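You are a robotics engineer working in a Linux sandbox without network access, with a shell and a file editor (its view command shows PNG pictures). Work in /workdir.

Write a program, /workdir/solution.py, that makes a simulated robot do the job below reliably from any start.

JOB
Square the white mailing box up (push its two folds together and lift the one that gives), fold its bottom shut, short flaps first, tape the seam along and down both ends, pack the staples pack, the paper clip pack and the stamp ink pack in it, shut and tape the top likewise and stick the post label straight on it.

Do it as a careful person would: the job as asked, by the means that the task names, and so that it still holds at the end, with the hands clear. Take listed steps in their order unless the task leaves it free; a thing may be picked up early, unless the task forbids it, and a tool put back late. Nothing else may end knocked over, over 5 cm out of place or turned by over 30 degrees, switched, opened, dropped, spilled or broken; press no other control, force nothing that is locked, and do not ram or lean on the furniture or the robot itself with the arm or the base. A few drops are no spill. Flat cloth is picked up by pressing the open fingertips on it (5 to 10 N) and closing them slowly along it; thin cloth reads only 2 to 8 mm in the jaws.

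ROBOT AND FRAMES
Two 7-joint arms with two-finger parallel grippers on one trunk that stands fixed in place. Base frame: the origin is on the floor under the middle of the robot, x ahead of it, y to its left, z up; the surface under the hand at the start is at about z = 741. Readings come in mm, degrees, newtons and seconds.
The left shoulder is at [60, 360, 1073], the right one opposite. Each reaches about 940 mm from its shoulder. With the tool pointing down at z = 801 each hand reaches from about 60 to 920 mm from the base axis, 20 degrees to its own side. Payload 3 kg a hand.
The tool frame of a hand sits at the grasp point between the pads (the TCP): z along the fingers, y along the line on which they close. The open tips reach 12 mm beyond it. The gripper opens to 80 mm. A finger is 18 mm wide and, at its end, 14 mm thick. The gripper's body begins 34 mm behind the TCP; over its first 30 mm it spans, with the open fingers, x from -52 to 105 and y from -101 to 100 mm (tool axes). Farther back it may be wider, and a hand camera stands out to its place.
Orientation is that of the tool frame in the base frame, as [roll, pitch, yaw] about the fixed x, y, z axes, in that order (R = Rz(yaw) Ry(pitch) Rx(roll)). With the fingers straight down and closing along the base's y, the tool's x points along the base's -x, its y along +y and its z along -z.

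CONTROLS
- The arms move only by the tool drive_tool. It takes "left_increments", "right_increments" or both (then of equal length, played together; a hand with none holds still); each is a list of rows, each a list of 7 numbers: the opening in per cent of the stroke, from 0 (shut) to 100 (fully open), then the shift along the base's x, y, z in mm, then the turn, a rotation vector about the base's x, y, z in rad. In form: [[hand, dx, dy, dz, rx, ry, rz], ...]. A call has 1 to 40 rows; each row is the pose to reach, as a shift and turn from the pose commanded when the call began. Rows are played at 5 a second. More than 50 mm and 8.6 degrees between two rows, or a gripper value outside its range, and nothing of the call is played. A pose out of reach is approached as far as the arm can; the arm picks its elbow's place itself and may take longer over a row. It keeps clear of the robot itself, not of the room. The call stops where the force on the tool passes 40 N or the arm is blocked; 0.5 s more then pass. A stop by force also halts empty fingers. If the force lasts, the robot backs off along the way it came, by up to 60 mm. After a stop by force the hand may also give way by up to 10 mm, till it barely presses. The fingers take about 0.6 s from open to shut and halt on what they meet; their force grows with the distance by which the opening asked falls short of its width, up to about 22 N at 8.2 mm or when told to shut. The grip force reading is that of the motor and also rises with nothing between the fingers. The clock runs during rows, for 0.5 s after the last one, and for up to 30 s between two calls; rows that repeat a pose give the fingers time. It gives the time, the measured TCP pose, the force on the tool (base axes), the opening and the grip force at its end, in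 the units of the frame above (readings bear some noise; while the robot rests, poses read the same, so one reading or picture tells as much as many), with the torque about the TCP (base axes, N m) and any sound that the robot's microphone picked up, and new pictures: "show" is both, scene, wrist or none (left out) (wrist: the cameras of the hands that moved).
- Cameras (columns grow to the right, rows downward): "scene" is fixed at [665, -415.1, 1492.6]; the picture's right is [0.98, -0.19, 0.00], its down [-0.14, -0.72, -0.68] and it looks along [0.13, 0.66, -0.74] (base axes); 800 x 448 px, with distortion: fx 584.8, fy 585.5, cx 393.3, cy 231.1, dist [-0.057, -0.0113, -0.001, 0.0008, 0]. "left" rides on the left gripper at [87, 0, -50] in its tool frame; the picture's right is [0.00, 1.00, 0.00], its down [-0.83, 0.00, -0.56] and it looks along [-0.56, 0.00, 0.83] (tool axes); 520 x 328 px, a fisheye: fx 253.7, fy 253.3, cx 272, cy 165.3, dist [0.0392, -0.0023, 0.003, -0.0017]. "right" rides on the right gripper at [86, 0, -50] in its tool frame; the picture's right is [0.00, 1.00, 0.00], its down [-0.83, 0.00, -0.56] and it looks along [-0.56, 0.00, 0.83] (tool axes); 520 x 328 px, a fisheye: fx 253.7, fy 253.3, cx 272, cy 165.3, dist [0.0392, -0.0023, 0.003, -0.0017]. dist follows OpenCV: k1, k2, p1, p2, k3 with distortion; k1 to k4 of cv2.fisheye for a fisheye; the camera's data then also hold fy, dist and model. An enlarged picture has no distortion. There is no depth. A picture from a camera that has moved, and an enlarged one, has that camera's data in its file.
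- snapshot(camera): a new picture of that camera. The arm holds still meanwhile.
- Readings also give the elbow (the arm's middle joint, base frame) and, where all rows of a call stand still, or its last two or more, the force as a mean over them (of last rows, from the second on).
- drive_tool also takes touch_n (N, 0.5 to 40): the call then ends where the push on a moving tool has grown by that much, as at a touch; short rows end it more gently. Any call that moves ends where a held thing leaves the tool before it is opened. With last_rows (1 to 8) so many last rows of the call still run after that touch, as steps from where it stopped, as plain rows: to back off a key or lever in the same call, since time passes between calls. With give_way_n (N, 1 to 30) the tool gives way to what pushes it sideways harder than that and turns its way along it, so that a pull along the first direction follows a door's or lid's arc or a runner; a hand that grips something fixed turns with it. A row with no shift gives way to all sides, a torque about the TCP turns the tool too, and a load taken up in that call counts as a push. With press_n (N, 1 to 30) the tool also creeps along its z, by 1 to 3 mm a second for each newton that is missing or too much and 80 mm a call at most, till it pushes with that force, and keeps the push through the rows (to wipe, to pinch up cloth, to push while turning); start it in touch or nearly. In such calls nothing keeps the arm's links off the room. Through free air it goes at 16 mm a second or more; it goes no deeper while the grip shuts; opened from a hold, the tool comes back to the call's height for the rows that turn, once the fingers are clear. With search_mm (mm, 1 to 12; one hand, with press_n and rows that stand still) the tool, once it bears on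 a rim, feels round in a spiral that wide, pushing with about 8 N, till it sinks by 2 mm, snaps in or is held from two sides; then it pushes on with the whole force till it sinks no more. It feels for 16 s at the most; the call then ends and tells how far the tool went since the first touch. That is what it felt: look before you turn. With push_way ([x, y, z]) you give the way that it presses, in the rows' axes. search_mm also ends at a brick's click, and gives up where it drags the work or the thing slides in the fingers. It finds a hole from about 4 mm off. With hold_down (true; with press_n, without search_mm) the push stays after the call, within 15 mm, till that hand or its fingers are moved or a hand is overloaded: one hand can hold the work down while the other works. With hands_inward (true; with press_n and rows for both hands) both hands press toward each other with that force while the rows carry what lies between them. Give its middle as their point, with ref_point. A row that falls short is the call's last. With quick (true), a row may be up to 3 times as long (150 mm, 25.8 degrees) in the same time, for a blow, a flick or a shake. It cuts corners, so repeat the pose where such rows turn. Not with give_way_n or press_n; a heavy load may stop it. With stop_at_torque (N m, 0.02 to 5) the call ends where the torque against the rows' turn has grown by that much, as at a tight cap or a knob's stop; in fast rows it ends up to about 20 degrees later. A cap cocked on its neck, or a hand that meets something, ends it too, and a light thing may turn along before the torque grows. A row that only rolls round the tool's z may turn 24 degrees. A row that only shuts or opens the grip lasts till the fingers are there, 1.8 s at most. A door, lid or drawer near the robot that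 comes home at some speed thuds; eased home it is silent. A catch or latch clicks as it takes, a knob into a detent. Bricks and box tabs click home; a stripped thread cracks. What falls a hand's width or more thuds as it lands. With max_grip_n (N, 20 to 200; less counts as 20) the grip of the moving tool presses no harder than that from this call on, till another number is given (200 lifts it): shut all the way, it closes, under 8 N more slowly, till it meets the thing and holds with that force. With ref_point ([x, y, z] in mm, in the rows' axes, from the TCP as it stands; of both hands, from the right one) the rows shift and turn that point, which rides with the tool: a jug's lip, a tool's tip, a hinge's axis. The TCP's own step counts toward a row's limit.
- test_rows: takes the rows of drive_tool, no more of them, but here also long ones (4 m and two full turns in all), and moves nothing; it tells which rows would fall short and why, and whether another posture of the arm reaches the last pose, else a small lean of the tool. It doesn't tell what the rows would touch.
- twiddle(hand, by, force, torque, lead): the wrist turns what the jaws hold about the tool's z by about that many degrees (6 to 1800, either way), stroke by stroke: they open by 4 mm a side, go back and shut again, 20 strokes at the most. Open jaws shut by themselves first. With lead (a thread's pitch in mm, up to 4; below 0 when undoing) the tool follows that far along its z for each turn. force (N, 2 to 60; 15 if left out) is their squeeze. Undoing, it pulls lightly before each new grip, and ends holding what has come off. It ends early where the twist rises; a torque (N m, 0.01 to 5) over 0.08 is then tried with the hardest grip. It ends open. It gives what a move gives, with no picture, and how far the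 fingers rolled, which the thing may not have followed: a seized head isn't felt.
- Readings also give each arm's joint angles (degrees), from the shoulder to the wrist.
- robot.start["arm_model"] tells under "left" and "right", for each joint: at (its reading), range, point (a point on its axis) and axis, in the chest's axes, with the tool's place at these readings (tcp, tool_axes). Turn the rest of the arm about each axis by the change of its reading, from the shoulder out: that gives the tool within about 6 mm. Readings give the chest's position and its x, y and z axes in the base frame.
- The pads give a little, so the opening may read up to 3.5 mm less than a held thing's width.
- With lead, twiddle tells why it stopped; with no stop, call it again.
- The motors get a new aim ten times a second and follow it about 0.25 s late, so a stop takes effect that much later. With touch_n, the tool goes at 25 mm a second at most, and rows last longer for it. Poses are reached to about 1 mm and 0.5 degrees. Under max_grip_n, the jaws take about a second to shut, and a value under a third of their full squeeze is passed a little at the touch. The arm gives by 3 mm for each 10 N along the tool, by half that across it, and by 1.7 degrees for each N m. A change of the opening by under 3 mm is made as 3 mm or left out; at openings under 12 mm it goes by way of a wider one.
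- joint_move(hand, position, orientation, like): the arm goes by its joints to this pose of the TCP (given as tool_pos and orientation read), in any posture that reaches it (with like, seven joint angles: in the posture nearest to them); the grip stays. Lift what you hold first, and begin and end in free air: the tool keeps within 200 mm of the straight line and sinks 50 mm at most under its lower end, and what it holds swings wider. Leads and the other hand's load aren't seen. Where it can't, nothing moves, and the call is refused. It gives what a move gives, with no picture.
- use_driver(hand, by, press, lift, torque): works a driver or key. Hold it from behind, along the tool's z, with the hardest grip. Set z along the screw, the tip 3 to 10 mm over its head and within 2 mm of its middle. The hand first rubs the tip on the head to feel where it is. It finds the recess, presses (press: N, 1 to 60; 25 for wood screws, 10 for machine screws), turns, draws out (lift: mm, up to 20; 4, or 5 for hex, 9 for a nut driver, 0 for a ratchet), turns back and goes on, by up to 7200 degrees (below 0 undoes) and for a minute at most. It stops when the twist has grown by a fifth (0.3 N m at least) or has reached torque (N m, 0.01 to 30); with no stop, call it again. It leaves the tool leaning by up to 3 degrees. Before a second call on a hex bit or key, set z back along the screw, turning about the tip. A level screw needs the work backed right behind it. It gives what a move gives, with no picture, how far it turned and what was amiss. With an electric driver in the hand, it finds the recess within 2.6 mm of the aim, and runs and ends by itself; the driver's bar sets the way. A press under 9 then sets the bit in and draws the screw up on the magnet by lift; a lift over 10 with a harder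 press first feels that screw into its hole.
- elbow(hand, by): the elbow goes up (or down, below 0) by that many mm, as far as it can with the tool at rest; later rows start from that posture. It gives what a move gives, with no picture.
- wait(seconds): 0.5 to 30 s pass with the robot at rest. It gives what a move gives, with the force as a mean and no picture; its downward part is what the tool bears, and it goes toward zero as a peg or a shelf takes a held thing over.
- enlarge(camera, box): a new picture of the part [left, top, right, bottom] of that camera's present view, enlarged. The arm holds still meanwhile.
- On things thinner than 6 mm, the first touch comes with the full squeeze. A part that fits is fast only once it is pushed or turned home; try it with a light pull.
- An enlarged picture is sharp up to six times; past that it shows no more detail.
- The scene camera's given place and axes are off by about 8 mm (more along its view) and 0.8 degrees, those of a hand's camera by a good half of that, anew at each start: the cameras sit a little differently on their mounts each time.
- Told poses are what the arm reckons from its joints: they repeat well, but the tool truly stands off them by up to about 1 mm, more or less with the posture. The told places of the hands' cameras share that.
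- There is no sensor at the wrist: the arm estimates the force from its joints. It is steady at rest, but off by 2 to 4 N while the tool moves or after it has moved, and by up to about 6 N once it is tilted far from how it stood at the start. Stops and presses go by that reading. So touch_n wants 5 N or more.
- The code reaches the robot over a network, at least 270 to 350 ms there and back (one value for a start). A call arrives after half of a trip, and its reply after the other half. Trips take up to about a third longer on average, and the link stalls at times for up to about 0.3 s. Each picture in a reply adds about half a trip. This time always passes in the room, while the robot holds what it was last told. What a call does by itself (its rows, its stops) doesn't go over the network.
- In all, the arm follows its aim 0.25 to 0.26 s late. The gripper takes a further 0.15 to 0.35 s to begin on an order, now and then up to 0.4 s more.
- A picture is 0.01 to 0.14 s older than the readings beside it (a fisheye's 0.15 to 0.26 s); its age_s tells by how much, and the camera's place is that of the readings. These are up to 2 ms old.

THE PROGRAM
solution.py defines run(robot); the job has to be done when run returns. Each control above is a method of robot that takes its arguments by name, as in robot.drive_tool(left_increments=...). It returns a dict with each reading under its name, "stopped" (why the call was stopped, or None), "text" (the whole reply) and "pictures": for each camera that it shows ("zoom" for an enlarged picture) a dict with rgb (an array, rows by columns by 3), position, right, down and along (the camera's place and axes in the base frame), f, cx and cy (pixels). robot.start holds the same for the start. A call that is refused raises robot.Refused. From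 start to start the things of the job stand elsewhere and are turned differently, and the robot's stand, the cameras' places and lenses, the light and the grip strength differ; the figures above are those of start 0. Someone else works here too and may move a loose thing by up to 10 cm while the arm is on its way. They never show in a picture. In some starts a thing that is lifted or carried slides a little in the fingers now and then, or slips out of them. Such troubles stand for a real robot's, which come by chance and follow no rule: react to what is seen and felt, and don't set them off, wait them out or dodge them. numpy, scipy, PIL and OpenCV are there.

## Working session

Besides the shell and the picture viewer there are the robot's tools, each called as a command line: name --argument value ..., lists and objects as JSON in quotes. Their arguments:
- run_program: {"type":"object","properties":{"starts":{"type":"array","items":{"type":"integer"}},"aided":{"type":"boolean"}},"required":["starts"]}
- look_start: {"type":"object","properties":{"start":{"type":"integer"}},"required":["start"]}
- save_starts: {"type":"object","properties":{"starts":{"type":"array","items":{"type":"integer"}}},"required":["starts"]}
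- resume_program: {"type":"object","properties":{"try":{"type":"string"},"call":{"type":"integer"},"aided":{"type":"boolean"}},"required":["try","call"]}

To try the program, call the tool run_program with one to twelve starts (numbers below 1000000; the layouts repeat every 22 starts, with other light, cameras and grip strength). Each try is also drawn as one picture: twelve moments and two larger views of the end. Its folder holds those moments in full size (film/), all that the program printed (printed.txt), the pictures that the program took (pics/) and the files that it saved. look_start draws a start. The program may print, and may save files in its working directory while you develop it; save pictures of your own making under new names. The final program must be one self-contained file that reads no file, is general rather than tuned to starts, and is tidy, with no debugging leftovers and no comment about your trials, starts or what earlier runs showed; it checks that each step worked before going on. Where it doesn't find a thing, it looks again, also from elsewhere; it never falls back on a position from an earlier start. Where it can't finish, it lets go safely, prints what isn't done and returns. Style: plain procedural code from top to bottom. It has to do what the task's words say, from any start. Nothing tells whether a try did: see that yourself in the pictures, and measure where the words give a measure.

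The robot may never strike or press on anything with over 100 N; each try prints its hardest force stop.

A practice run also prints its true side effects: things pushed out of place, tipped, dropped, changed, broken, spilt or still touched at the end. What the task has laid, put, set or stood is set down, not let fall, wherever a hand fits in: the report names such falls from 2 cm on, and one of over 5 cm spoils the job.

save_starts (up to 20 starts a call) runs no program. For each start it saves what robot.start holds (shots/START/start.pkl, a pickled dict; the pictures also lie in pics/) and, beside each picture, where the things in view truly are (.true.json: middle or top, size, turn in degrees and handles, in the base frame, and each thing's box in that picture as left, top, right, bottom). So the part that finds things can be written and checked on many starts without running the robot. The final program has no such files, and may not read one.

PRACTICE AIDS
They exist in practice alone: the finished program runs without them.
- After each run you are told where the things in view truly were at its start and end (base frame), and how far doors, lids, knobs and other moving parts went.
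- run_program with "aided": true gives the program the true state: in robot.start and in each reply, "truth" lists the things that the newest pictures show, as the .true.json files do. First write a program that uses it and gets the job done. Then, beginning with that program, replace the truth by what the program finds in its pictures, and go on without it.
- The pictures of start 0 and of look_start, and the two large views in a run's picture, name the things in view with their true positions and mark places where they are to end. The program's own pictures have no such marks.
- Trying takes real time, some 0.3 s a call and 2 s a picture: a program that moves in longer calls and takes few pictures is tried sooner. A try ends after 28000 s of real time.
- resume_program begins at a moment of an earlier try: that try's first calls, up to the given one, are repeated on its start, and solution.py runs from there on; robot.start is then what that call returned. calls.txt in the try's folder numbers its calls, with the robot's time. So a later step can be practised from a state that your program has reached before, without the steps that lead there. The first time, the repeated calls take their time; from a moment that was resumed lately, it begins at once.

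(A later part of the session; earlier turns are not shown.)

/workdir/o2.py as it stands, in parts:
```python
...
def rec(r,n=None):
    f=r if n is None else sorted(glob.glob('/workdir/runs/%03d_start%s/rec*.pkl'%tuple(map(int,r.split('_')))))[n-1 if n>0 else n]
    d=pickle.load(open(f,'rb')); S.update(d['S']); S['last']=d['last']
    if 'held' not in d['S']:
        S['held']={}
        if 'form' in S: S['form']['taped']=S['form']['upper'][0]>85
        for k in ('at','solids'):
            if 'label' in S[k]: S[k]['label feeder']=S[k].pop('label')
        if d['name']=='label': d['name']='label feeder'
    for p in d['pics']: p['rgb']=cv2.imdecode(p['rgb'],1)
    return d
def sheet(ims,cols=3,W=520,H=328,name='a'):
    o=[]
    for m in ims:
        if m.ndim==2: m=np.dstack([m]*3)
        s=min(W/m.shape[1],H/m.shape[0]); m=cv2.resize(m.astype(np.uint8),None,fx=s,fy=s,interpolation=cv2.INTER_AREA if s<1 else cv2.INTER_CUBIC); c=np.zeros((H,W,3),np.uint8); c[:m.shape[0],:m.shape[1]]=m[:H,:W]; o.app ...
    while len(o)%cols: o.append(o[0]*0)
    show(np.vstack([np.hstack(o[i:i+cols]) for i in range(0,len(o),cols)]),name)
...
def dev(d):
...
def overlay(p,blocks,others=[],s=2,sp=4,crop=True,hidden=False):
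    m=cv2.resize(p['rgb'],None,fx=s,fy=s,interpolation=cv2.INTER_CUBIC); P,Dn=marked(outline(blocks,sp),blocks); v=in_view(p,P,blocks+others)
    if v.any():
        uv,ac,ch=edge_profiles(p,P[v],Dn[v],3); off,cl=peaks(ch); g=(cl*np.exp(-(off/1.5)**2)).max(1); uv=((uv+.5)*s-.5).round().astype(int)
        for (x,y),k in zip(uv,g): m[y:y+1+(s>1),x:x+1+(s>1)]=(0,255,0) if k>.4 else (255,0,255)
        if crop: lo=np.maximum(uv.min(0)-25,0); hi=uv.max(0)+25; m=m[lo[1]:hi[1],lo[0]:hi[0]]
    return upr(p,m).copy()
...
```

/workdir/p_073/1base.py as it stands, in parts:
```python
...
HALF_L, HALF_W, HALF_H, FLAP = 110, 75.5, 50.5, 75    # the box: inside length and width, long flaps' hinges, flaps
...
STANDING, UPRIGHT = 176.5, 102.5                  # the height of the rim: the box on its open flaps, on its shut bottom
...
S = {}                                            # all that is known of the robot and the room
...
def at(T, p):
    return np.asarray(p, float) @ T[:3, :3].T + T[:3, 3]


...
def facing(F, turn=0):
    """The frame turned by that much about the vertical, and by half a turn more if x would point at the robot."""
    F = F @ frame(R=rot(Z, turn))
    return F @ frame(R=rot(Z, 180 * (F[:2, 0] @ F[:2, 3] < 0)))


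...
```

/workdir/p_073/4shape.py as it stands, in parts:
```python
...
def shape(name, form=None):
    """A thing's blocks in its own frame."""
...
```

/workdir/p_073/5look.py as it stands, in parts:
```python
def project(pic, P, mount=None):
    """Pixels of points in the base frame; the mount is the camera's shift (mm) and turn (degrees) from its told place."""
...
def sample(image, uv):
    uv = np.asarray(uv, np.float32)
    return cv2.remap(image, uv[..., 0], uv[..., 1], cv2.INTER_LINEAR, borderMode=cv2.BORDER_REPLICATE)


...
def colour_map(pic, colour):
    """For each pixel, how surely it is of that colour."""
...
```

```bash
cd /workdir && for s in runs/073_start*; do echo $s $(awk '/== 1 /{exit} /all /' $s/log.txt | sed -E 's/.*all ([a-z]+ ?[a-z]*).* rec ([0-9]+) ([0-9.]+) moved.*err (.*)/\1 \3 \4;/' | sed -E 's/ +/ /g' | grep -v "^box\|^leaf\|^board" ); done | cut -c1-260; grep -n "ENOUGH =\|^COLOURS" -A3 p/1base.py; grep -n "^PACKS" p/1base.py
```

```text
runs/073_start22 0 == 0 find the things call 0 clock 0 real 0 cpu 0 staples pack 0.68 [ 0.8 -2.8 2. 1.4]; paper clip 0.59 [-4.6 -1.4 2. 1.6]; stamp ink 0.52 [-114.6 -591.9 -6. 90. ]; tape gun 0.74 [-0.3 -0.6 2.3 -0. ]; label feeder 0.77 [-0.7 -2.6 2.3 1.2];
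runs/073_start23 0 == 0 find the things call 0 clock 0 real 0 cpu 0 staples pack 0.76 [ 0.1 -0.6 5.1 -1.1]; paper clip 0.69 [ 0.6 -0.9 5.1 -1.9]; stamp ink 0.73 [-0.5 0.1 5.1 -1.6]; tape gun 0.68 [-1.1 1. 5.4 0.2]; label feeder 0.76 [-0.7 0.2 5.4 0.6];
runs/073_start25 0 == 0 find the things call 0 clock 0 real 0 cpu 0 staples pack 0.68 [-0.2 -1.1 1.9 1.7]; paper clip 0.64 [-1.9 -1.3 1.9 1. ]; stamp ink 0.66 [-2. 0.2 1.9 -3.3]; tape gun 0.72 [-1.2 0.5 2.2 0.3]; label feeder 0.78 [-1.2 1.9 2.2 -0.1];
runs/073_start28 0 == 0 find the things call 0 clock 0 real 0 cpu 0 staples pack 0.78 [ 0.5 -1.2 1. -0.6]; paper clip 0.74 [-1.3 -1.2 1. -0.5]; stamp ink 0.74 [-1.1 -0.1 1. -1.1]; tape gun 0.72 [-0.3 1.5 1.3 0.5]; label feeder 0.79 [-2.6 -0.3 1.3 0.2];
runs/073_start29 0 == 0 find the things call 0 clock 0 real 0 cpu 0 staples pack 0.78 [ 0.3 -1.3 -0.8 -0.6]; paper clip 0.73 [-0.6 -1.2 -0.8 0.5]; stamp ink 0.75 [-1.1 -1. -0.8 -0.2]; tape gun 0.76 [-1. 0.8 -0.5 0.4]; label feeder 0.76 [-0.5 0.2 -0.5 -0.1];
runs/073_start31 0 == 0 find the things call 0 clock 0 real 0 cpu 0 staples pack 0.74 [ 0.1 -1.2 0.7 1. ]; paper clip 0.73 [-0.3 -0. 0.7 0.4]; stamp ink 0.35 [-155.9 -679. -7.3 -14.7]; tape gun 0.75 [-3.1 0.8 1. 0.3]; label feeder 0.82 [-1.7 0.8 1. 0.2]; stamp
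runs/073_start33 0 == 0 find the things call 0 clock 0 real 0 cpu 0 staples pack 0.68 [ 0.2 -0.9 2.1 -0.2]; paper clip 0.61 [-5. -1.1 2.1 -0.5]; stamp ink 0.33 [-145.2 -648.2 -5.9 29.9]; tape gun 0.71 [-0.8 -1.2 2.4 -0. ]; label feeder 0.75 [ 0.2 -0.4 2.4 0.2]
runs/073_start34 0 == 0 find the things call 0 clock 0 real 0 cpu 0 staples pack 0.71 [ 0.2 -1.4 3.5 1.4]; paper clip 0.73 [-3.2 -0.8 3.5 -0.5]; stamp ink 0.34 [-143.7 -650.8 -4.5 -31. ]; tape gun 0.74 [-2.6 -2. 3.8 -0.5]; label feeder 0.75 [-1.5 0.1 3.8 -0.6]
runs/073_start35 0 == 0 find the things call 0 clock 0 real 0 cpu 0 staples pack 0.73 [ 0.8 -1.7 3.4 0.1]; paper clip 0.65 [-0.9 -0.7 3.4 0.3]; stamp ink 0.43 [ -97.2 -554.3 -4.6 82.3]; tape gun 0.71 [-1.8 -1.7 3.7 -0.4]; label feeder 0.80 [-1.5 1.3 3.7 -0.5];
runs/073_start37 0 == 0 find the things call 0 clock 0 real 0 cpu 0 staples pack 0.82 [ 1.4 -0.6 1.9 -0.2]; paper clip 0.73 [-1.6 -1.3 1.9 2.6]; stamp ink 0.43 [-123.6 -599.2 -6.1 84.9]; tape gun 0.75 [-1.1 0.3 2.2 -0.3]; label feeder 0.77 [ 0.5 -0.2 2.2 -0.1]
runs/073_start38 0 == 0 find the things call 0 clock 0 real 0 cpu 0 staples pack 0.80 [ 0.1 -0.3 2.8 -0.8]; paper clip 0.71 [-0.2 -1. 2.8 -0.6]; stamp ink 0.35 [-178.5 -672. -5.2 55.2]; tape gun 0.69 [-0.6 1.1 3.1 0.5]; label feeder 0.75 [-2.5 -1. 3.1 -0.2]; s
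runs/073_start39 0 == 0 find the things call 0 clock 0 real 0 cpu 0 staples pack 0.74 [ 0.4 -2.6 2.9 -1.5]; paper clip 0.72 [-2.7 -1.8 2.9 -1.1]; stamp ink 0.31 [-211.6 -626.1 -5.1 17.8]; tape gun 0.71 [-1.9 -2.5 3.2 -0.4]; label feeder 0.75 [-2.9 -1.8 3.2 0.7
20:COLOURS = {                                       # against white card, in logs: brightness, red to green, green to blue
21-    "card": ((-1.1, 1), (-.06, .05), (-.08, .08)), "paper": ((-.45, 1), (-.07, .05), (-.1, .08)),
22-    "dark": ((-4, -.65), (-.15, .05), (-.22, .05)), "wood": ((-1, .3), (0, .25), (.09, .32)),
23-    "board": ((-1.3, .2), (.095, .25), (.1, .35)), "tape": ((-2, .3), (.18, .5), (.2, .8)),
--
25:ENOUGH = 0.42                                     # the share of its edges by which a thing is known
26-S = {}                                            # all that is known of the robot and the room
27-
28-
17:PACKS = {"staples pack": (75, 45, 35), "paper clip pack": (48, 65, 30), "stamp ink pack": (70, 36, 36)}
```

```bash
cd /workdir && for s in runs/073_start*; do echo "== $s"; grep '!!' $s/log.txt | grep -v "stamp ink pack rec\|route left free -" | cut -c1-150 | head -14; done
```

```text
== runs/073_start22
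222 !!   ! 222 drive_tool stopped in row 5 (right hand): the held thing left the tool; the commanded pose is now the measured one
239 !!   fallen tape gun rec 31 0.76 at [ 754.2 -186.8  775.4] true [754.0, -188.0, 779.0] up [ 0.1  0.  10. ] yaw -77
242 !!   fallen tape gun rec 32 0.74 at [ 754.1 -187.   776.1] true [754.0, -188.0, 779.0] up [ 0.1  0.  10. ] yaw -77
349 !!   locate box rec 40 0.54 moved [-0.1 -5.  -1.1] err [-0.9 -4.2 -0.2  0.3] [91.  0.  0.  0. -0.] [-1.  0.  0.  0. -0.]
592 !! route left free 5 ends 5
612 !! route left free 7 ends 7
== runs/073_start23
245 !! travel right [-37.1  45.8  62.7  86.7  61.4  53.2  63.9] room 8
478 !! travel left [  -4.8   73.9   51.7   59.5  -66.5   51.1 -145.1] room -2
486 !! route left free 3 ends 3
587 !! travel right [-46.6  47.9  63.3  96.2  63.4  52.5  54.4] room 8
601 !! travel right [-47.   48.5  63.7  96.2  63.7  52.9  53.9] room 8
729 !! label [ -1.6  39.5 105. ] -0.043301866590203464
== runs/073_start25
284 !! tape [1.  1.  0.8]
314 !!   locate box rec 34 0.56 moved [ 0.4 -5.3 -1.1] err [-1.2 -4.3  0.3 -0.1] [90.  0.  0.  0. -0.] [-2.  0.  0.  0. -0.]
429 !!   ! 429 drive_tool stopped in row 6 (left hand): the held thing left the tool; the commanded pose is now the measured one
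444 !! paper clip pack share 0.000
453 !!   fallen paper clip pack rec 54 0.83 at [854.8 141.4 751.8] true [853.0, 142.0, 757.0] up [ 0.6  0.  10. ] yaw -21
456 !!   fallen paper clip pack rec 55 0.82 at [854.7 141.3 752.6] true [853.0, 142.0, 757.0] up [-0.6  0.  10. ] yaw 159
707 !! label [ -1.7  41.7 105. ] 0.2652456726699889
== runs/073_start28
320 !!   locate box rec 34 0.63 moved [ 0.4 -3.6 -1.4] err [-1.1 -4.1 -0.4  0. ] [90.  0.  0. -0. -0.] [-2.  0.  0. -0. -0.]
493 !! travel left [ 11.7  66.4  15.2  33.3  -1.1  89.  -31.1] room 6
639 !! tape [1.  1.  0.8]
693 !! label [ -0.6  41.7 105. ] 0.20812328042128359
== runs/073_start29
327 !!   locate box rec 34 0.57 moved [ 0.  -4.4 -1.2] err [-1.1 -4.  -0.3 -0. ] [91.  0.  0.  0.  0.] [-2.  0.  0.  0.  0.]
464 !! travel left [  -1.7   64.6   32.3   72.1  -67.4   23.1 -134.7] room 6
472 !! route left free 7 ends 7
692 !! label [ -0.7  43.2 105. ] -0.0879029139545407
== runs/073_start31
328 !!   locate box rec 35 0.63 moved [-0.4 -3.7 -1.2] err [-1.6 -4.1  0.  -0. ] [90.  0.  0.  0. -0.] [-2.  0.  0.  0. -0.]
637 !!   locate box rec 73 0.59 moved [0.3 0.4 0.4] err [-4.3  0.5  0.   0.1] [90. 90. 90. 90. 90.] [ 1. -0. -3. -0. -3.]
699 !! label [ -2.5  47.1 105. ] -0.8074374467074809
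== runs/073_start33
333 !!   locate box rec 35 0.59 moved [ 0.7 -6.6 -1.1] err [-1.4 -5.2  0.3 -0.2] [90.  0.  0.  0. -0.] [-3.  0.  0.  0. -0.]
346 !!   check box rec 36 0.40 moved [ 7.5  3.  -4.4] err [ 6.1 -2.2  0.3 -4.6] [89.  0.  0.  0. -0.] [-0. -0.  0.  0.  0.]
360 !!   locate box rec 37 0.60 moved [-0.3 -0.6  0. ] err [-1.7 -5.8  0.3 -0.2] [89.  0.  0.  0. -0.] [-0.  0. -0.  0. -0.]
373 !!   check box rec 38 0.43 moved [ 6.2  5.  -3.9] err [ 4.5 -0.7  0.3 -4.1] [89.  0.  0.  0. -0.] [-0. -0.  0.  0.  0.]
495 !! travel left [  -7.    71.9   45.2   66.5  -82.7   34.  -126.2] room 7
737 !! label [ -1.2  42.4 105. ] 0.12658765667726385
== runs/073_start34
329 !!   locate box rec 35 0.64 moved [-0.5 -7.5 -0.9] err [-1.4 -5.9  0.   0.2] [89.  0.  0.  0. -0.] [-3.  0.  0.  0. -0.]
684 !! label [ -1.1  42.7 105. ] 0.023508811216914286
== runs/073_start35
299 !! tape [1.  1.  0.7]
441 !! travel left [  10.9   61.1    6.7   66.    -7.4   27.3 -179.9] room 8
== runs/073_start37
106 !!   ! 106 drive_tool stopped in row 34 (right hand): the force on the tool passed its limit at 40 N (the readings are from after the stop); the c
322 !! tape [1.  1.  0.8]
388 !! route left free 3 ends 3
== runs/073_start38
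335 !!   locate box rec 35 0.57 moved [-0.3 -6.  -1.2] err [-0.4 -4.6  0.8  0.3] [90.  0.  0.  0. -0.] [-2.  0.  0.  0. -0.]
683 !! label [ -0.5  42.3 105. ] 0.02442335513048223
== runs/073_start39
334 !!   locate box rec 35 0.64 moved [-0.1 -5.7 -0.6] err [-1.1 -4.8 -0.7  0.2] [90.  0.  0.  0. -0.] [-2.  0.  0.  0. -0.]
347 !!   check box rec 36 0.45 moved [-1.3 -5.  -0. ] err [-2.3 -9.7 -0.7  0.2] [90.  0.  0.  0. -0.] [ 0. -0. -0. -0.  0.]
684 !!   locate label rec 78 0.49 moved [-4.7 -4.   0.1] err [-1.7 -4.1  0.3 -0.3]
704 !!   locate label rec 83 0.49 moved [-4.6 -4.4  0.1] err [-1.6 -4.5  0.3 -0.3]
724 !!   locate label rec 88 0.49 moved [-4.6 -4.4  0.1] err [-1.7 -4.5  0.3 -0.3]
744 !!   locate label rec 93 0.48 moved [-4.4 -4.5  0. ] err [-1.4 -4.6  0.3 -0.4]
764 !!   locate label rec 98 0.49 moved [-4.5 -4.5  0. ] err [-1.5 -4.7  0.3 -0.3]
```

```bash
cd /workdir && grep "locate label rec" runs/073_start*/log.txt | cut -c14-130 | sed 's/log.txt//' ; grep "square\|over " runs/073_start*/log.txt | grep -v "==\|File\|turn_box" | sed -E 's/.*start([0-9]+).*:[0-9]+ +([a-z]+) L \[[^]]*\] (F\[[^]]*\]).* R \[[^]]*\] (F\[[^]]*\]).*/\1 \2 \3 \4/' | paste - - ; awk '/== 3 /{f=1} /== 4 /{f=0} f' runs/073_start37/log.txt | grep -v "~~\|\^\^\|File" | cut -c1-200; grep -n "def squaring_ways" -A26 p/3ways.py
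```

```text
t23/:709    locate label rec 77 0.49 moved [-2.2 -2.7 -0.8] err [-0.5 -3.2  0.6 -0.6]
t23/:729    locate label rec 82 0.51 moved [-2.2 -3.   0.1] err [-0.5 -3.6  0.6  0.3]
t25/:707    locate label rec 85 0.58 moved [-0.9  0.4  0.1] err [-0.5  0.5  0.3  0.1]
t28/:693    locate label rec 80 0.62 moved [-1.1  0.3  0.1] err [-1.   1.2 -0.4  0.5]
t29/:692    locate label rec 77 0.60 moved [-0.9  1.5  0.1] err [-0.7  0.9 -0.3  0.3]
t31/:699    locate label rec 81 0.62 moved [-2.7  5.  -0.8] err [-1.7  1.8 -1.  -0.7]
t33/:717    locate label rec 80 0.46 moved [-1.1  0.2 -0.3] err [-2.2  0.6  0.3 -0.7]
t33/:737    locate label rec 85 0.51 moved [-1.   0.6  0.1] err [-2.   1.9  0.3 -0.4]
t34/:684    locate label rec 78 0.58 moved [-0.9  0.7 -0.1] err [-1.  -0.3  0.  -0.3]
t38/:683    locate label rec 78 0.59 moved [-0.9  0.5  0. ] err [-0.3  0.4  0.8 -0.4]
t39/:684 !!   locate label rec 78 0.49 moved [-4.7 -4.   0.1] err [-1.7 -4.1  0.3 -0.3]
t39/:704 !!   locate label rec 83 0.49 moved [-4.6 -4.4  0.1] err [-1.6 -4.5  0.3 -0.3]
t39/:724 !!   locate label rec 88 0.49 moved [-4.6 -4.4  0.1] err [-1.7 -4.5  0.3 -0.3]
t39/:744 !!   locate label rec 93 0.48 moved [-4.4 -4.5  0. ] err [-1.4 -4.6  0.3 -0.4]
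t39/:764 !!   locate label rec 98 0.49 moved [-4.5 -4.5  0. ] err [-1.5 -4.7  0.3 -0.3]
22 square F[ 1.1  3.9 -3.6] F[-0.4 -6.1 12.3]	22 over F[ 0.   0.4 -0.2] F[-2.1 -7.7 16.2]
23 square F[ 1.7  5.1 -0.7] F[-4.9 -7.  19.8]	23 over F[-0.5 -0.1 -1.2] F[-3.9 -7.6 21.9]
25 square F[-1.2  4.2  0.1] F[-1.2 -5.1 16. ]	25 over F[-1.4 -1.7  0.1] F[ 1.6 -7.4 15.6]
28 square F[-0.8  3.9 -0.1] F[-0.9 -6.4 13.1]	28 over F[ 0.7  0.6 -0.8] F[-1.4 -6.6 16.1]
29 square F[-1.6  5.  -0.9] F[-3.1 -4.4 17.2]	29 over F[-2.5  1.5 -2. ] F[-3.3 -9.2 18.4]
31 square F[-2.   4.3  2.8] F[-2.9 -6.7 13.4]	31 over F[ 0.9 -0.6  0. ] F[-0.3 -6.8 19.2]
33 square F[2.1 3.6 1.1] F[-1.5 -4.7 21.2]	33 over F[0.2 0.3 0.8] F[-4.7 -8.5 23.7]
34 square F[-0.3  5.1  2.4] F[-0.6 -4.9 13.3]	34 over F[0.2 2.1 0.3] F[-0.2 -4.9 15.6]
35 square F[2.1 3.7 0.2] F[-2.2 -2.2 19. ]	35 over F[ 1.2 -0.8 -2.1] F[-5.1 -7.5 21.3]
37 square F[0.9 6.2 0.6] F[-4.1 -5.8 14.4]	37 over F[0.1 0.4 0. ] F[ -3.6 -10.2  17.9]
38 square F[-0.6  3.2 -1.2] F[-2.  -6.1 12.3]	38 over F[-1.1 -1.8  0.3] F[-2.6 -5.8 14.4]
39 square F[0.1 2.9 2.7] F[-1.2 -3.2 18.9]	39 over F[-0.1  0.8  1.2] F[-0.1 -6.9 20.6]
94  == 3 square it up call 94 clock 184 real 218 cpu 28
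95  travel left [ 58.4  47.5 -33.6  96.8  34.3  46.4 -88. ] room 38
98  travel right [ -2.3  18.1   2.  128.9  34.5  35.6 -22.2] room 45
104    check box rec 17 0.73 moved [1.5 0.9 0.1] err [0.3 0.5 0.3 0.1] [24.  0.  0. -0.  0.] [0. 0. 0. 0. 0.]
106 !!   ! 106 drive_tool stopped in row 34 (right hand): the force on the tool passed its limit at 40 N (the readings are from after the stop); the commanded pose is now the measured on
    step(*arguments)
    move({"left": ways["left"][2:-2], "right": ways["right"][2:-10]}, step=6)
    check("touch_n" in options, reply["stopped"])
    raise Trouble(complaint)
<run_path>.Trouble: stopped in row 34 (right hand): the force on the tool passed its limit at 40 N (the readings are from after the stop); the commanded pose is now the measured one

106  at call 106 L [647.2  36.3 746.3] F[-0.4 -0.7  2.2] w50.0 R [ 617.8 -212.2  891.4] F[-0.6 -1.2 -1.3] w40.7 stopped in row 34 (right hand): the force on the tool passed its limit at 40 N (the read
109  baw=100 lw=80 rw=80
111  travel right [ 10.3 -13.2  -0.2 139.5   3.1  50.6 -39.6] room 35
114  travel left [ 34.2  15.9   0.  103.3   3.2  57.9 -43.6] room 44
118    locate box rec 19 0.67 moved [ 0.4 44.1 -0.5] err [-0.5  0.3  0.3 -0.5] [29.  0.  0. -0.  0.] [-0. -0.  0. -0.  0.]
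119  travel left [ 51.3  43.5 -28.4 101.   28.8  42.9 -89.5] room 27
122  travel right [ -1.4  17.5   6.5 128.7  32.7  34.  -15.2] room 45
127    check box rec 20 0.70 moved [1.2 1.6 0.4] err [ 0.8  1.9  0.3 -0. ] [29.  0.  0. -0.  0.] [-1.  0.  0. -0.  0.]
129  square L [654.6  91.9 747.7] F[0.9 6.2 0.6] w50.0 R [ 625.6 -141.9  893.2] F[-4.1 -5.8 14.4] w42.6 
131  over L [676.4 263.6 955.7] F[0.1 0.4 0. ] w50.0 R [640.1 -32.  856.7] F[ -3.6 -10.2  17.9] w38.8 
134  travel right [ 28.1  -5.8  -8.3 124.5   1.9  58.  -39.1] room 49
137  travel left [ 72.5   4.2 -47.  114.2   6.5  60.  -43.6] room 35
141    locate box rec 21 0.68 moved [-2.9 -7.6 -3.1] err [-1.1 -1.   0.3  0.4] [90.  0.  0. -0. -0.] [ 0.  0.  0. -0. -0.]
36:def squaring_ways(start):
37-    """Raise the side wall from its angle to upright against the left hand, then lean it over to its stop."""
38-    def near(push, lean, up=1):
39-        return finger("left", (0, HALF_L - push + 18 * cos(lean), up), lean, TIP, (0, 1))
40-
41-    lean = np.clip(0.8 * start - 34, 0, 27)
42-    stages = [(start, 15, -4, lean, -6), (start, 0, -3, lean, 1)] + [k for k in (
43-        (30, -3, 1, 0, 2), (40, -4, 2, 0, 2), (50, -4, 2, 6, 2), (60, -3, 1, 14, 2), (70, -2, -2, 22, 2), (78, -2, -5, 27, 2),
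44-        (84, -1, -7, 27, -6), (90, 0, -7.5, 27, -14)) if k[0] > start + 2]
45-    over = ((100, 1, -7.5, 18), (110, 2, -6.5, 10), (120, 3, -5, 3), (130, 3, -3, 0), (138, 3, -3, 0),
46-            (130, 3, -1, 0), (120, 3, 0, 0), (110, 3, 1, 0), (100, 3, 3, 0), (95, 3, 45, 0))
47-    return {"left": [near(-6, lean, 70)] + [near(k[4], k[3]) for k in stages] + [near(-50, 27, 50), near(-190, 15, 210)],
48-            "right": [corner(start, 15, 60)] + [corner(*k[:3]) for k in stages] + [corner(*k) for k in over]}
49-
50-
51-def rolling_ways(half, before, after, first, shift=np.eye(4), turn=90):
52-    """Clamp the box between both hands and tip it away by the turn; the clamp's height goes from before to after."""
53-    def clamp(hand, t, out, up):
54-        T = turned(finger(hand, (0, half + out, 0), 75, TIP, (0, -1)), Y, first + t * turn, 0 * Z)
55-        return between(np.eye(4), shift, t) @ shifted(T, (before * cos(t * turn) + after * sin(t * turn) + up) * Z)
56-
57-    stages = [(0, 50, 30), (0, 20, 0), (0, -5, 0)] + [(t, -5, 6) for t in np.linspace(0, 1, 16)] + [(1, -5, 0), (1, 20, 0), (1, 50, 40)]
58-    return {hand: [clamp(hand, *k) for k in stages] for hand in HANDS}
59-
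60-
61-def short_flap_ways(rim, angle):
62-    """Each hand's inner finger folds a short flap in and on, down into the box, to that angle."""
```

```bash
cd /workdir && cat > /tmp/a.py <<'E'
exec(open('/workdir/o2.py').read())
ims=[]
d=rec('/workdir/runs/073_start39/rec078.pkl'); pics=dev(d)
B=[(d['pose']@T,h) for T,h in shape('label')]
ims+=[overlay(p,B,s=3,sp=8) for p in pics]
d=rec('/workdir/runs/073_start33/rec036.pkl'); pics=dev(d)
B=[(d['pose']@T,h) for T,h in shape('box')]
ims+=[overlay(p,B,s=2,sp=8) for p in pics]
d=rec('/workdir/runs/073_start33/rec035.pkl'); pics=dev(d)
B=[(d['fit'][1]@T,h) for T,h in shape('box')]
ims+=[overlay(p,B,s=2,sp=8) for p in pics[:1]]
sheet(ims,3,400,280)
E
python3 /tmp/a.py
```

```text
(no output)
```

View /workdir/v/a.png

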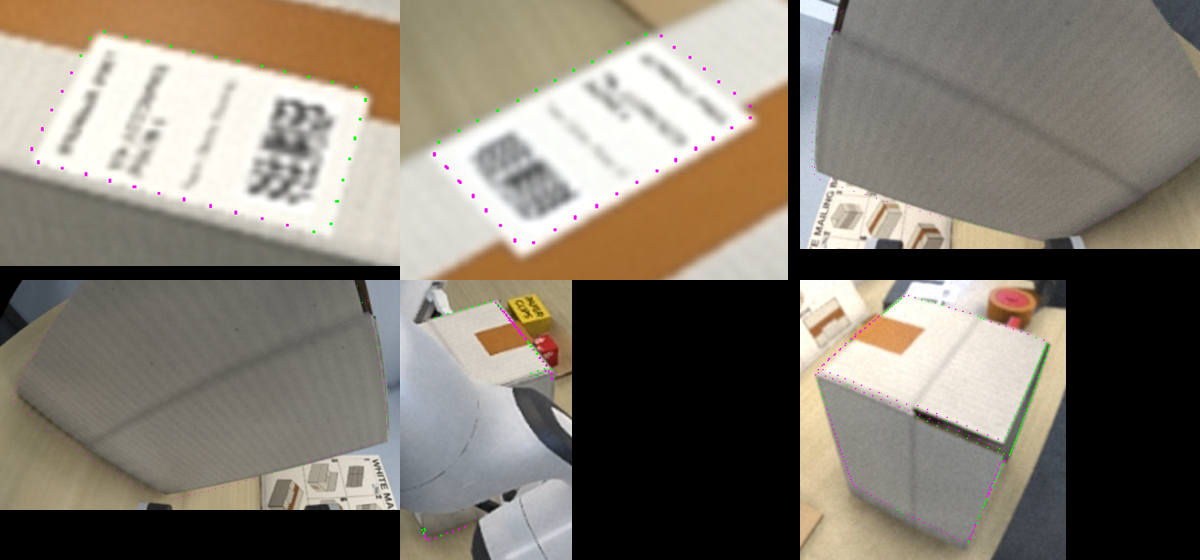

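```bash
cd /workdir && sed -n 1,35p p/3ways.py; sed -n 120,190p p/3ways.py
```

```text
def finger(hand, point, lean, spot, camera):
    """A hand that leans out to its own side, with a spot of its own at a point (ahead, outward, up)."""
    out = SIDE[hand] * Y
    T = tool(0 * Z, -out * sin(lean) - Z * cos(lean), camera[0] * X + camera[1] * (out * cos(lean) - Z * sin(lean)))
    return shifted(T, np.multiply(point, [1, SIDE[hand], 1]) - at(T, spot))


def sliding_ways(aside, goal):
    """Both hands' fingertips drag the flat box aside and on to the goal; the origin lies under the wall that stays on the table."""
    stages = [(np.eye(4), up) for up in (80, 25, 0)] + [(between(aside, goal, t), 0) for t in np.linspace(0, 1, 6)] + [(goal, 80)]
    return {hand: [F @ finger(hand, (-70, out, up), 18, TIP, (0, -1)) for F, up in stages] for hand, out in zip(HANDS, (85, 140))}


def opening_ways():
    """Push the folds together and raise the right one, with the fingertips level with its crease: lower down they lock it."""
    def near(push, lean=0, up=1):
        return finger("left", (0, HALF_L - push + 18 * cos(lean), up), lean, TIP, (0, 1))

    def far(angle, push, up=1.3):
        return finger("right", (0, HALF_L + 150 * cos(angle) - push, up + 150 * sin(angle) - angle / 40), 0, TIP, (0, -1))

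    stages = ((2, -10, 0), (2, 14.5, 0), (6, 14.5, 0), (12, 11, 0), (20, 7, 0), (30, 5, 0), (40, 4, 0), (50, 3, 6), (60, 2, 14),
              (72, 1, 24), (60, 1, 14), (50, 0, 6), (40, 0, 0), (30, -1, 0), (22, -4, 0), (20, -15, 0))
    return {"left": [near(-10, 0, 80)] + [near(push, lean) for angle, push, lean in stages] + [near(-15, 0, 120)],
            "right": [far(2, -10, 80)] + [far(angle, push) for angle, push, lean in stages] + [far(20, -25, 100)]}


def corner(angle, out, up, lean=20):
    """The right jaws, 40 mm open, astride the upper fold of the lying tube whose side wall stands at that angle."""
    point = (0, HALF_L + 150 * cos(angle) + out - 37.6, 150 * sin(angle) + 6 + up)
    return finger("right", point, lean, (0, 20, 12), (-1, 0))


def gun_at(x, z, tilt):
    """The hanging gun with its roller in the seam's plane."""
    u = X * sin(tilt) - Z * cos(tilt)
    return frame((x, 0, z), np.column_stack([u, np.cross(-Y, u), -Y]))


def taping_way(top):
    """The gun's poses: to the far end, up it and onto the seam, on and down the near end, into the cut, and away."""
    end = HALF_L + 3
    onto = [(end + 24, 90, 5), (end + 28, 15, 5), (end + 28, -45, 5), (end + 7, -45, 5)]
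    first = [(end + 6, -6, 2), (end + 7, 5, 0), (end + 4.5, 11, 0), (end - 7, 12.5, 0), (end - 20, 7, 0), (45, 7, -4)]
    second = [(-40, 7, 6), (10 - end, 7.5, 8)]
    second += [(-end - r * cos(a), r * sin(a), t) for a, r, t in ((90, 8, 14), (67, 10, 30), (45, 13, 48), (22, 15, 64), (0, 16, 75))]
    second += [(-end - 15, -12, 75), (-end - 9, -15, 75), (-end - 8, -41, 75), (-end - 5, -41, 78), (-end - 7, -41, 60), (-end - 6, -41, 45)]
    cut = [(-end - 6, -41, t) for t in (39, 35, 31)]
    away = [(-end - 35, -41, 40), (-end - 35, 40, 20)]
    return [[gun_at(x, top + z, tilt) for x, z, tilt in leg] for leg in (onto, first, second, cut, away)]


def pack_hold(name, more=0):
    """The left hand on a pack, from the middle of its foot; it may lean more than it will in the box."""
    (end, z, inset, lean), (length, breadth, height) = STOWAGE[name], S["size"][name]
    return tool((inset - np.sign(inset) * length / 2, 0, height - 4), rot(Y, -lean - more) @ -Z, X)


def stowing_way(name, more=0):
    """A pack's poses on its way down into the box, till its lowest edge stands."""
    (end, z, inset, lean), (length, breadth, height) = STOWAGE[name], S["size"][name]
    T = frame((end + np.sign(inset) * length / 2 - height / 2 * sin(more), 0, z + length / 2 * abs(sin(more))), rot(Y, more))
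    return [shifted(T, up * Z) for up in (195 - z, 108 - z, 12, 0)]


def tipping_way(half, height, turn):
    """The shut fingers push a standing thing over its far edge, along x."""
    arc = [half * X + rot(Y, a) @ (-2 * half, 0, height) for a in (0, 15, 30, 42)]
    points = [arc[0] + (-12, 0, 70), arc[0] - 12 * X, *arc, arc[-1] + (-30, 0, 70)]
    return [tool(p + (-9 - 5 * abs(sin(turn)), 0, 12), -Z, rot(Z, turn) @ X) for p in points]


def label_pinch(x, z, slope, ahead=0):
    """The right jaws, one above the other, pointing along x and down; the point lies so far ahead of their tips."""
    T = tool(0 * Z, rot(Y, slope) @ X, -Y)
    return shifted(T, (x, 0, z) - at(T, (0, 0, 12 + ahead)))


def peeling_way():
    """The open jaws' lower finger goes under the label's free end and bends it up along its arc."""
    pinch = label_pinch(0, 0, 55, -14) @ frame(-40 * Y)
    under = shifted(pinch, -12 * Z)
    return [under @ frame((0, -16, -85)), under @ frame(-28 * Z), under] + [shifted(pinch, 33 * (X - rot(Y, a) @ X)) for a in (0, 16, 32)]


def labelling_ways(top):
    """The right hand lays the label from its far end back, the left one pins that end down."""
    spot = frame((0, LABEL_SIDE, top))
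    lay = [spot @ label_pinch(49 - 66 * cos(a), 66 * sin(a), 50, 16.5) for a in range(60, -1, -10)]
    pin = spot @ frame((33, 18, 0), rot(Z, -20)) @ finger("left", (0, 0, 0), 35, (9, -32, 12), (0, 1))
    return {"left": [shifted(pin, d) for d in ((0, 60, 45), 15 * Z, -7 * Z)], "right": [shifted(lay[0], 50 * Z)] + lay}


def smoothing_way(top):
    """The shut left fingers press the label on, from end to end."""
    points = [(33, 40)] + [(x, h) for x in (33, 0, -33) for h in (12, -4, 12)] + [(-33, 60)]
    return [finger("left", (x, LABEL_SIDE + 8, top + h), 20, TIP, (0, 1)) for x, h in points]
```

```bash
cd /workdir && cat > tl.py <<'E'
# usage: tl.py RUN : rectified end walls + tape length
exec(open('/workdir/o2.py').read())
ims=[]
for dd in sorted(glob.glob('/workdir/runs/%03d_start*'%int(sys.argv[1]))):
    out=[]
    for f in sorted(glob.glob(dd+'/rec*.pkl')):
        if open(f,'rb').read(60).find(b'\x04tape')<0: continue
        d=rec(f); pics=dev(d); F=facing(S['at']['box']); top=(STANDING if S['form']['stance']=='standing' else UPRIGHT)+1.5
        for p,end in zip(pics[-2:],(1,-1)):
            ys,zs=np.arange(-50,51),np.arange(-10,80); P=at(F,[[(end*(HALF_L+3.5),y,top-z) for y in ys] for z in zs]); uv=project(p,P)
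            c=sample(colour_map(p,'tape'),uv); col=c[20:36].mean(0); mid=(col*ys).sum()/(col.sum()+1e-9)
            L=c[:,np.abs(ys-mid)<15].mean(1)[15:].sum()+5; out.append('%3.0f(%+.0f)'%(L,mid))
            m=sample(p['rgb'],uv).copy(); m[10,::4]=255; m[60,::4]=(0,0,255); cv2.putText(m,dd.split('start')[1],(0,88),0,.35,(0,0,0)); ims.append(m)
    print(dd[-11:],*out); ims+=[np.zeros((90,101,3),np.uint8)]*(-len(ims)%4)
sheet(ims,12,101,90)
E
python3 tl.py 73
```

```text
073_start22  60(-1)  59(+0)
073_start23  64(+2)  58(+1)  80(+0)  80(+0)
073_start25  64(+5)  50(-0)  80(+4)  80(-1)
073_start28  65(-4)  59(-1)  80(+3)  74(-0)
073_start29  64(+4)  59(+0)  80(+3)  80(-1)
073_start31  63(-3)  59(+0)  78(-10)  80(-2)
073_start33  66(+7)  59(+0)  79(+6)  80(-0)
073_start34  61(-1)  58(-1)  80(-2)  80(-1)
073_start35  63(+5)  50(-2)
073_start37  64(+3)  45(-2)
073_start38  61(-0)  59(+1)  80(-1)  78(+0)
073_start39  66(+5)  60(-0)  79(+5)  80(+0)
```

View /workdir/v/a.png

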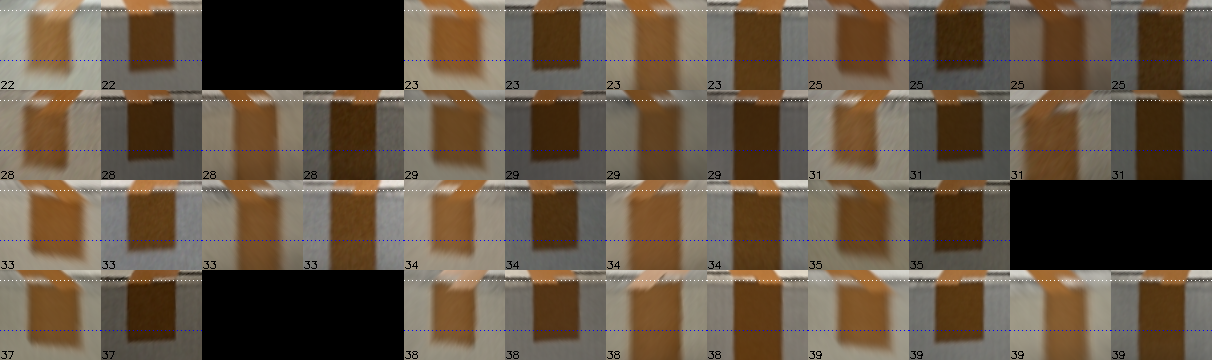

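```bash
cd /workdir && cat > /tmp/a.py <<'E'
exec(open('/workdir/o2.py').read())
np.set_printoptions(precision=2)
A=[];Bb=[]
for dd in sorted(glob.glob('/workdir/runs/073_start*')+glob.glob('/workdir/runs/065_start*')):
    for f in sorted(glob.glob(dd+'/rec*.pkl')):
        h=open(f,'rb').read(80)
        if h[:60].find(b'\x04tape')>=0:
            d=rec(f); pics=dev(d); F=facing(S['at']['box']); top=(STANDING if S['form']['stance']=='standing' else UPRIGHT)+1.5
            for p,end in zip(pics[-2:],(1,-1)):
                t=[np.median(sample(p['tones'],project(p,at(F,list(product([end*(HALF_L+4)],ys,top-np.arange(14,43,4)))))[None])[0],0)-S['white'][p['name']] for ys in ((-8,8),(-45,45))]
                A.append(np.r_[t[0],t[1],end,int(dd.split('start')[1])])
        if h.find(b'\x05label')>=0:
            d=rec(f); pics=dev(d); P=at(d['fit'][1],list(product(range(-44,45,2),range(-10,23,2),[0])))
            print(dd[-11:],'%.2f'%d['fit'][0],np.array([np.ptp(np.percentile(sample(p['tones'],project(p,P)[None])[0][:,0],(3,60))) for p in pics]), 'bare',np.array([np.ptp(np.percentile(sample(p['tones'],project(p,P-96*d['fit'][1][:3,1])[None])[0][:,0],(3,60))) for p in pics]))
A=np.array(A); print(A[np.argsort(A[:,0])[:6]]); print(A[np.argsort(-A[:,1])[:3]]);print(A[np.argsort(A[:,1]+A[:,2])[:5]]); print(A.min(0),A.max(0))
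E
python3 /tmp/a.py; sed -n 20,24p p/1base.py
```

```text
065_start10 0.58 [0.52 0.59] bare [0.06 0.07]
065_start14 0.59 [0.54 0.61] bare [0.04 0.04]
065_start15 0.43 [0.03 0.12] bare [0.04 0.35]
/065_start8 0.63 [0.56 0.59] bare [0.06 0.07]
073_start23 0.49 [0.58 0.48] bare [0.04 0.05]
073_start23 0.51 [0.56 0.48] bare [0.05 0.05]
073_start25 0.58 [0.53 0.54] bare [0.05 0.05]
073_start28 0.62 [0.55 0.61] bare [0.06 0.05]
073_start29 0.60 [0.56 0.55] bare [0.04 0.04]
073_start31 0.62 [0.51 0.56] bare [0.04 0.07]
073_start33 0.46 [0.41 0.49] bare [0.06 0.05]
073_start33 0.51 [0.46 0.5 ] bare [0.06 0.05]
073_start34 0.58 [0.52 0.56] bare [0.04 0.05]
073_start38 0.59 [0.55 0.53] bare [0.05 0.06]
073_start39 0.49 [0.58 0.49] bare [0.06 0.06]
073_start39 0.49 [0.58 0.48] bare [0.05 0.06]
073_start39 0.49 [0.59 0.48] bare [0.05 0.06]
073_start39 0.48 [0.59 0.49] bare [0.05 0.06]
073_start39 0.49 [0.58 0.48] bare [0.05 0.06]
[[-1.49  0.36  0.68 -0.77 -0.02 -0.02 -1.   28.  ]
 [-1.49  0.38  0.76 -0.71  0.01  0.01 -1.   37.  ]
 [-1.48  0.37  0.76 -0.73 -0.01 -0.01 -1.   15.  ]
 [-1.42  0.37  0.75 -0.63 -0.01  0.   -1.   15.  ]
 [-1.41  0.34  0.78 -0.64 -0.02 -0.02 -1.   25.  ]
 [-1.41  0.35  0.71 -0.64 -0.03 -0.03 -1.   31.  ]]
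[[-1.31  0.39  0.75 -0.53 -0.   -0.   -1.    8.  ]
 [-1.25  0.38  0.68 -0.5   0.   -0.   -1.   38.  ]
 [-0.84  0.38  0.63 -0.21  0.02  0.06  1.   33.  ]]
[[-0.6  -0.04 -0.05 -0.59 -0.03 -0.05 -1.   16.  ]
 [-0.7  -0.02 -0.03 -0.67 -0.03 -0.03 -1.   10.  ]
 [-0.69  0.31  0.46 -0.2   0.01  0.04  1.    8.  ]
 [-0.78  0.31  0.46 -0.29  0.03  0.07  1.   16.  ]
 [-0.84  0.31  0.47 -0.36  0.03  0.08  1.   28.  ]]
[-1.49 -0.04 -0.05 -0.77 -0.04 -0.06 -1.    0.  ] [-0.6   0.39  0.78 -0.18  0.04  0.08  1.   39.  ]
COLOURS = {                                       # against white card, in logs: brightness, red to green, green to blue
    "card": ((-1.1, 1), (-.06, .05), (-.08, .08)), "paper": ((-.45, 1), (-.07, .05), (-.1, .08)),
    "dark": ((-4, -.65), (-.15, .05), (-.22, .05)), "wood": ((-1, .3), (0, .25), (.09, .32)),
    "board": ((-1.3, .2), (.095, .25), (.1, .35)), "tape": ((-2, .3), (.18, .5), (.2, .8)),
    "red": ((-3, .3), (.4, 3), (-.3, .28)), "yellow": ((-2, .3), (-.05, .26), (.45, 3)), "blue": ((-3, .3), (-3, -.1), (-3, -.2))}
```

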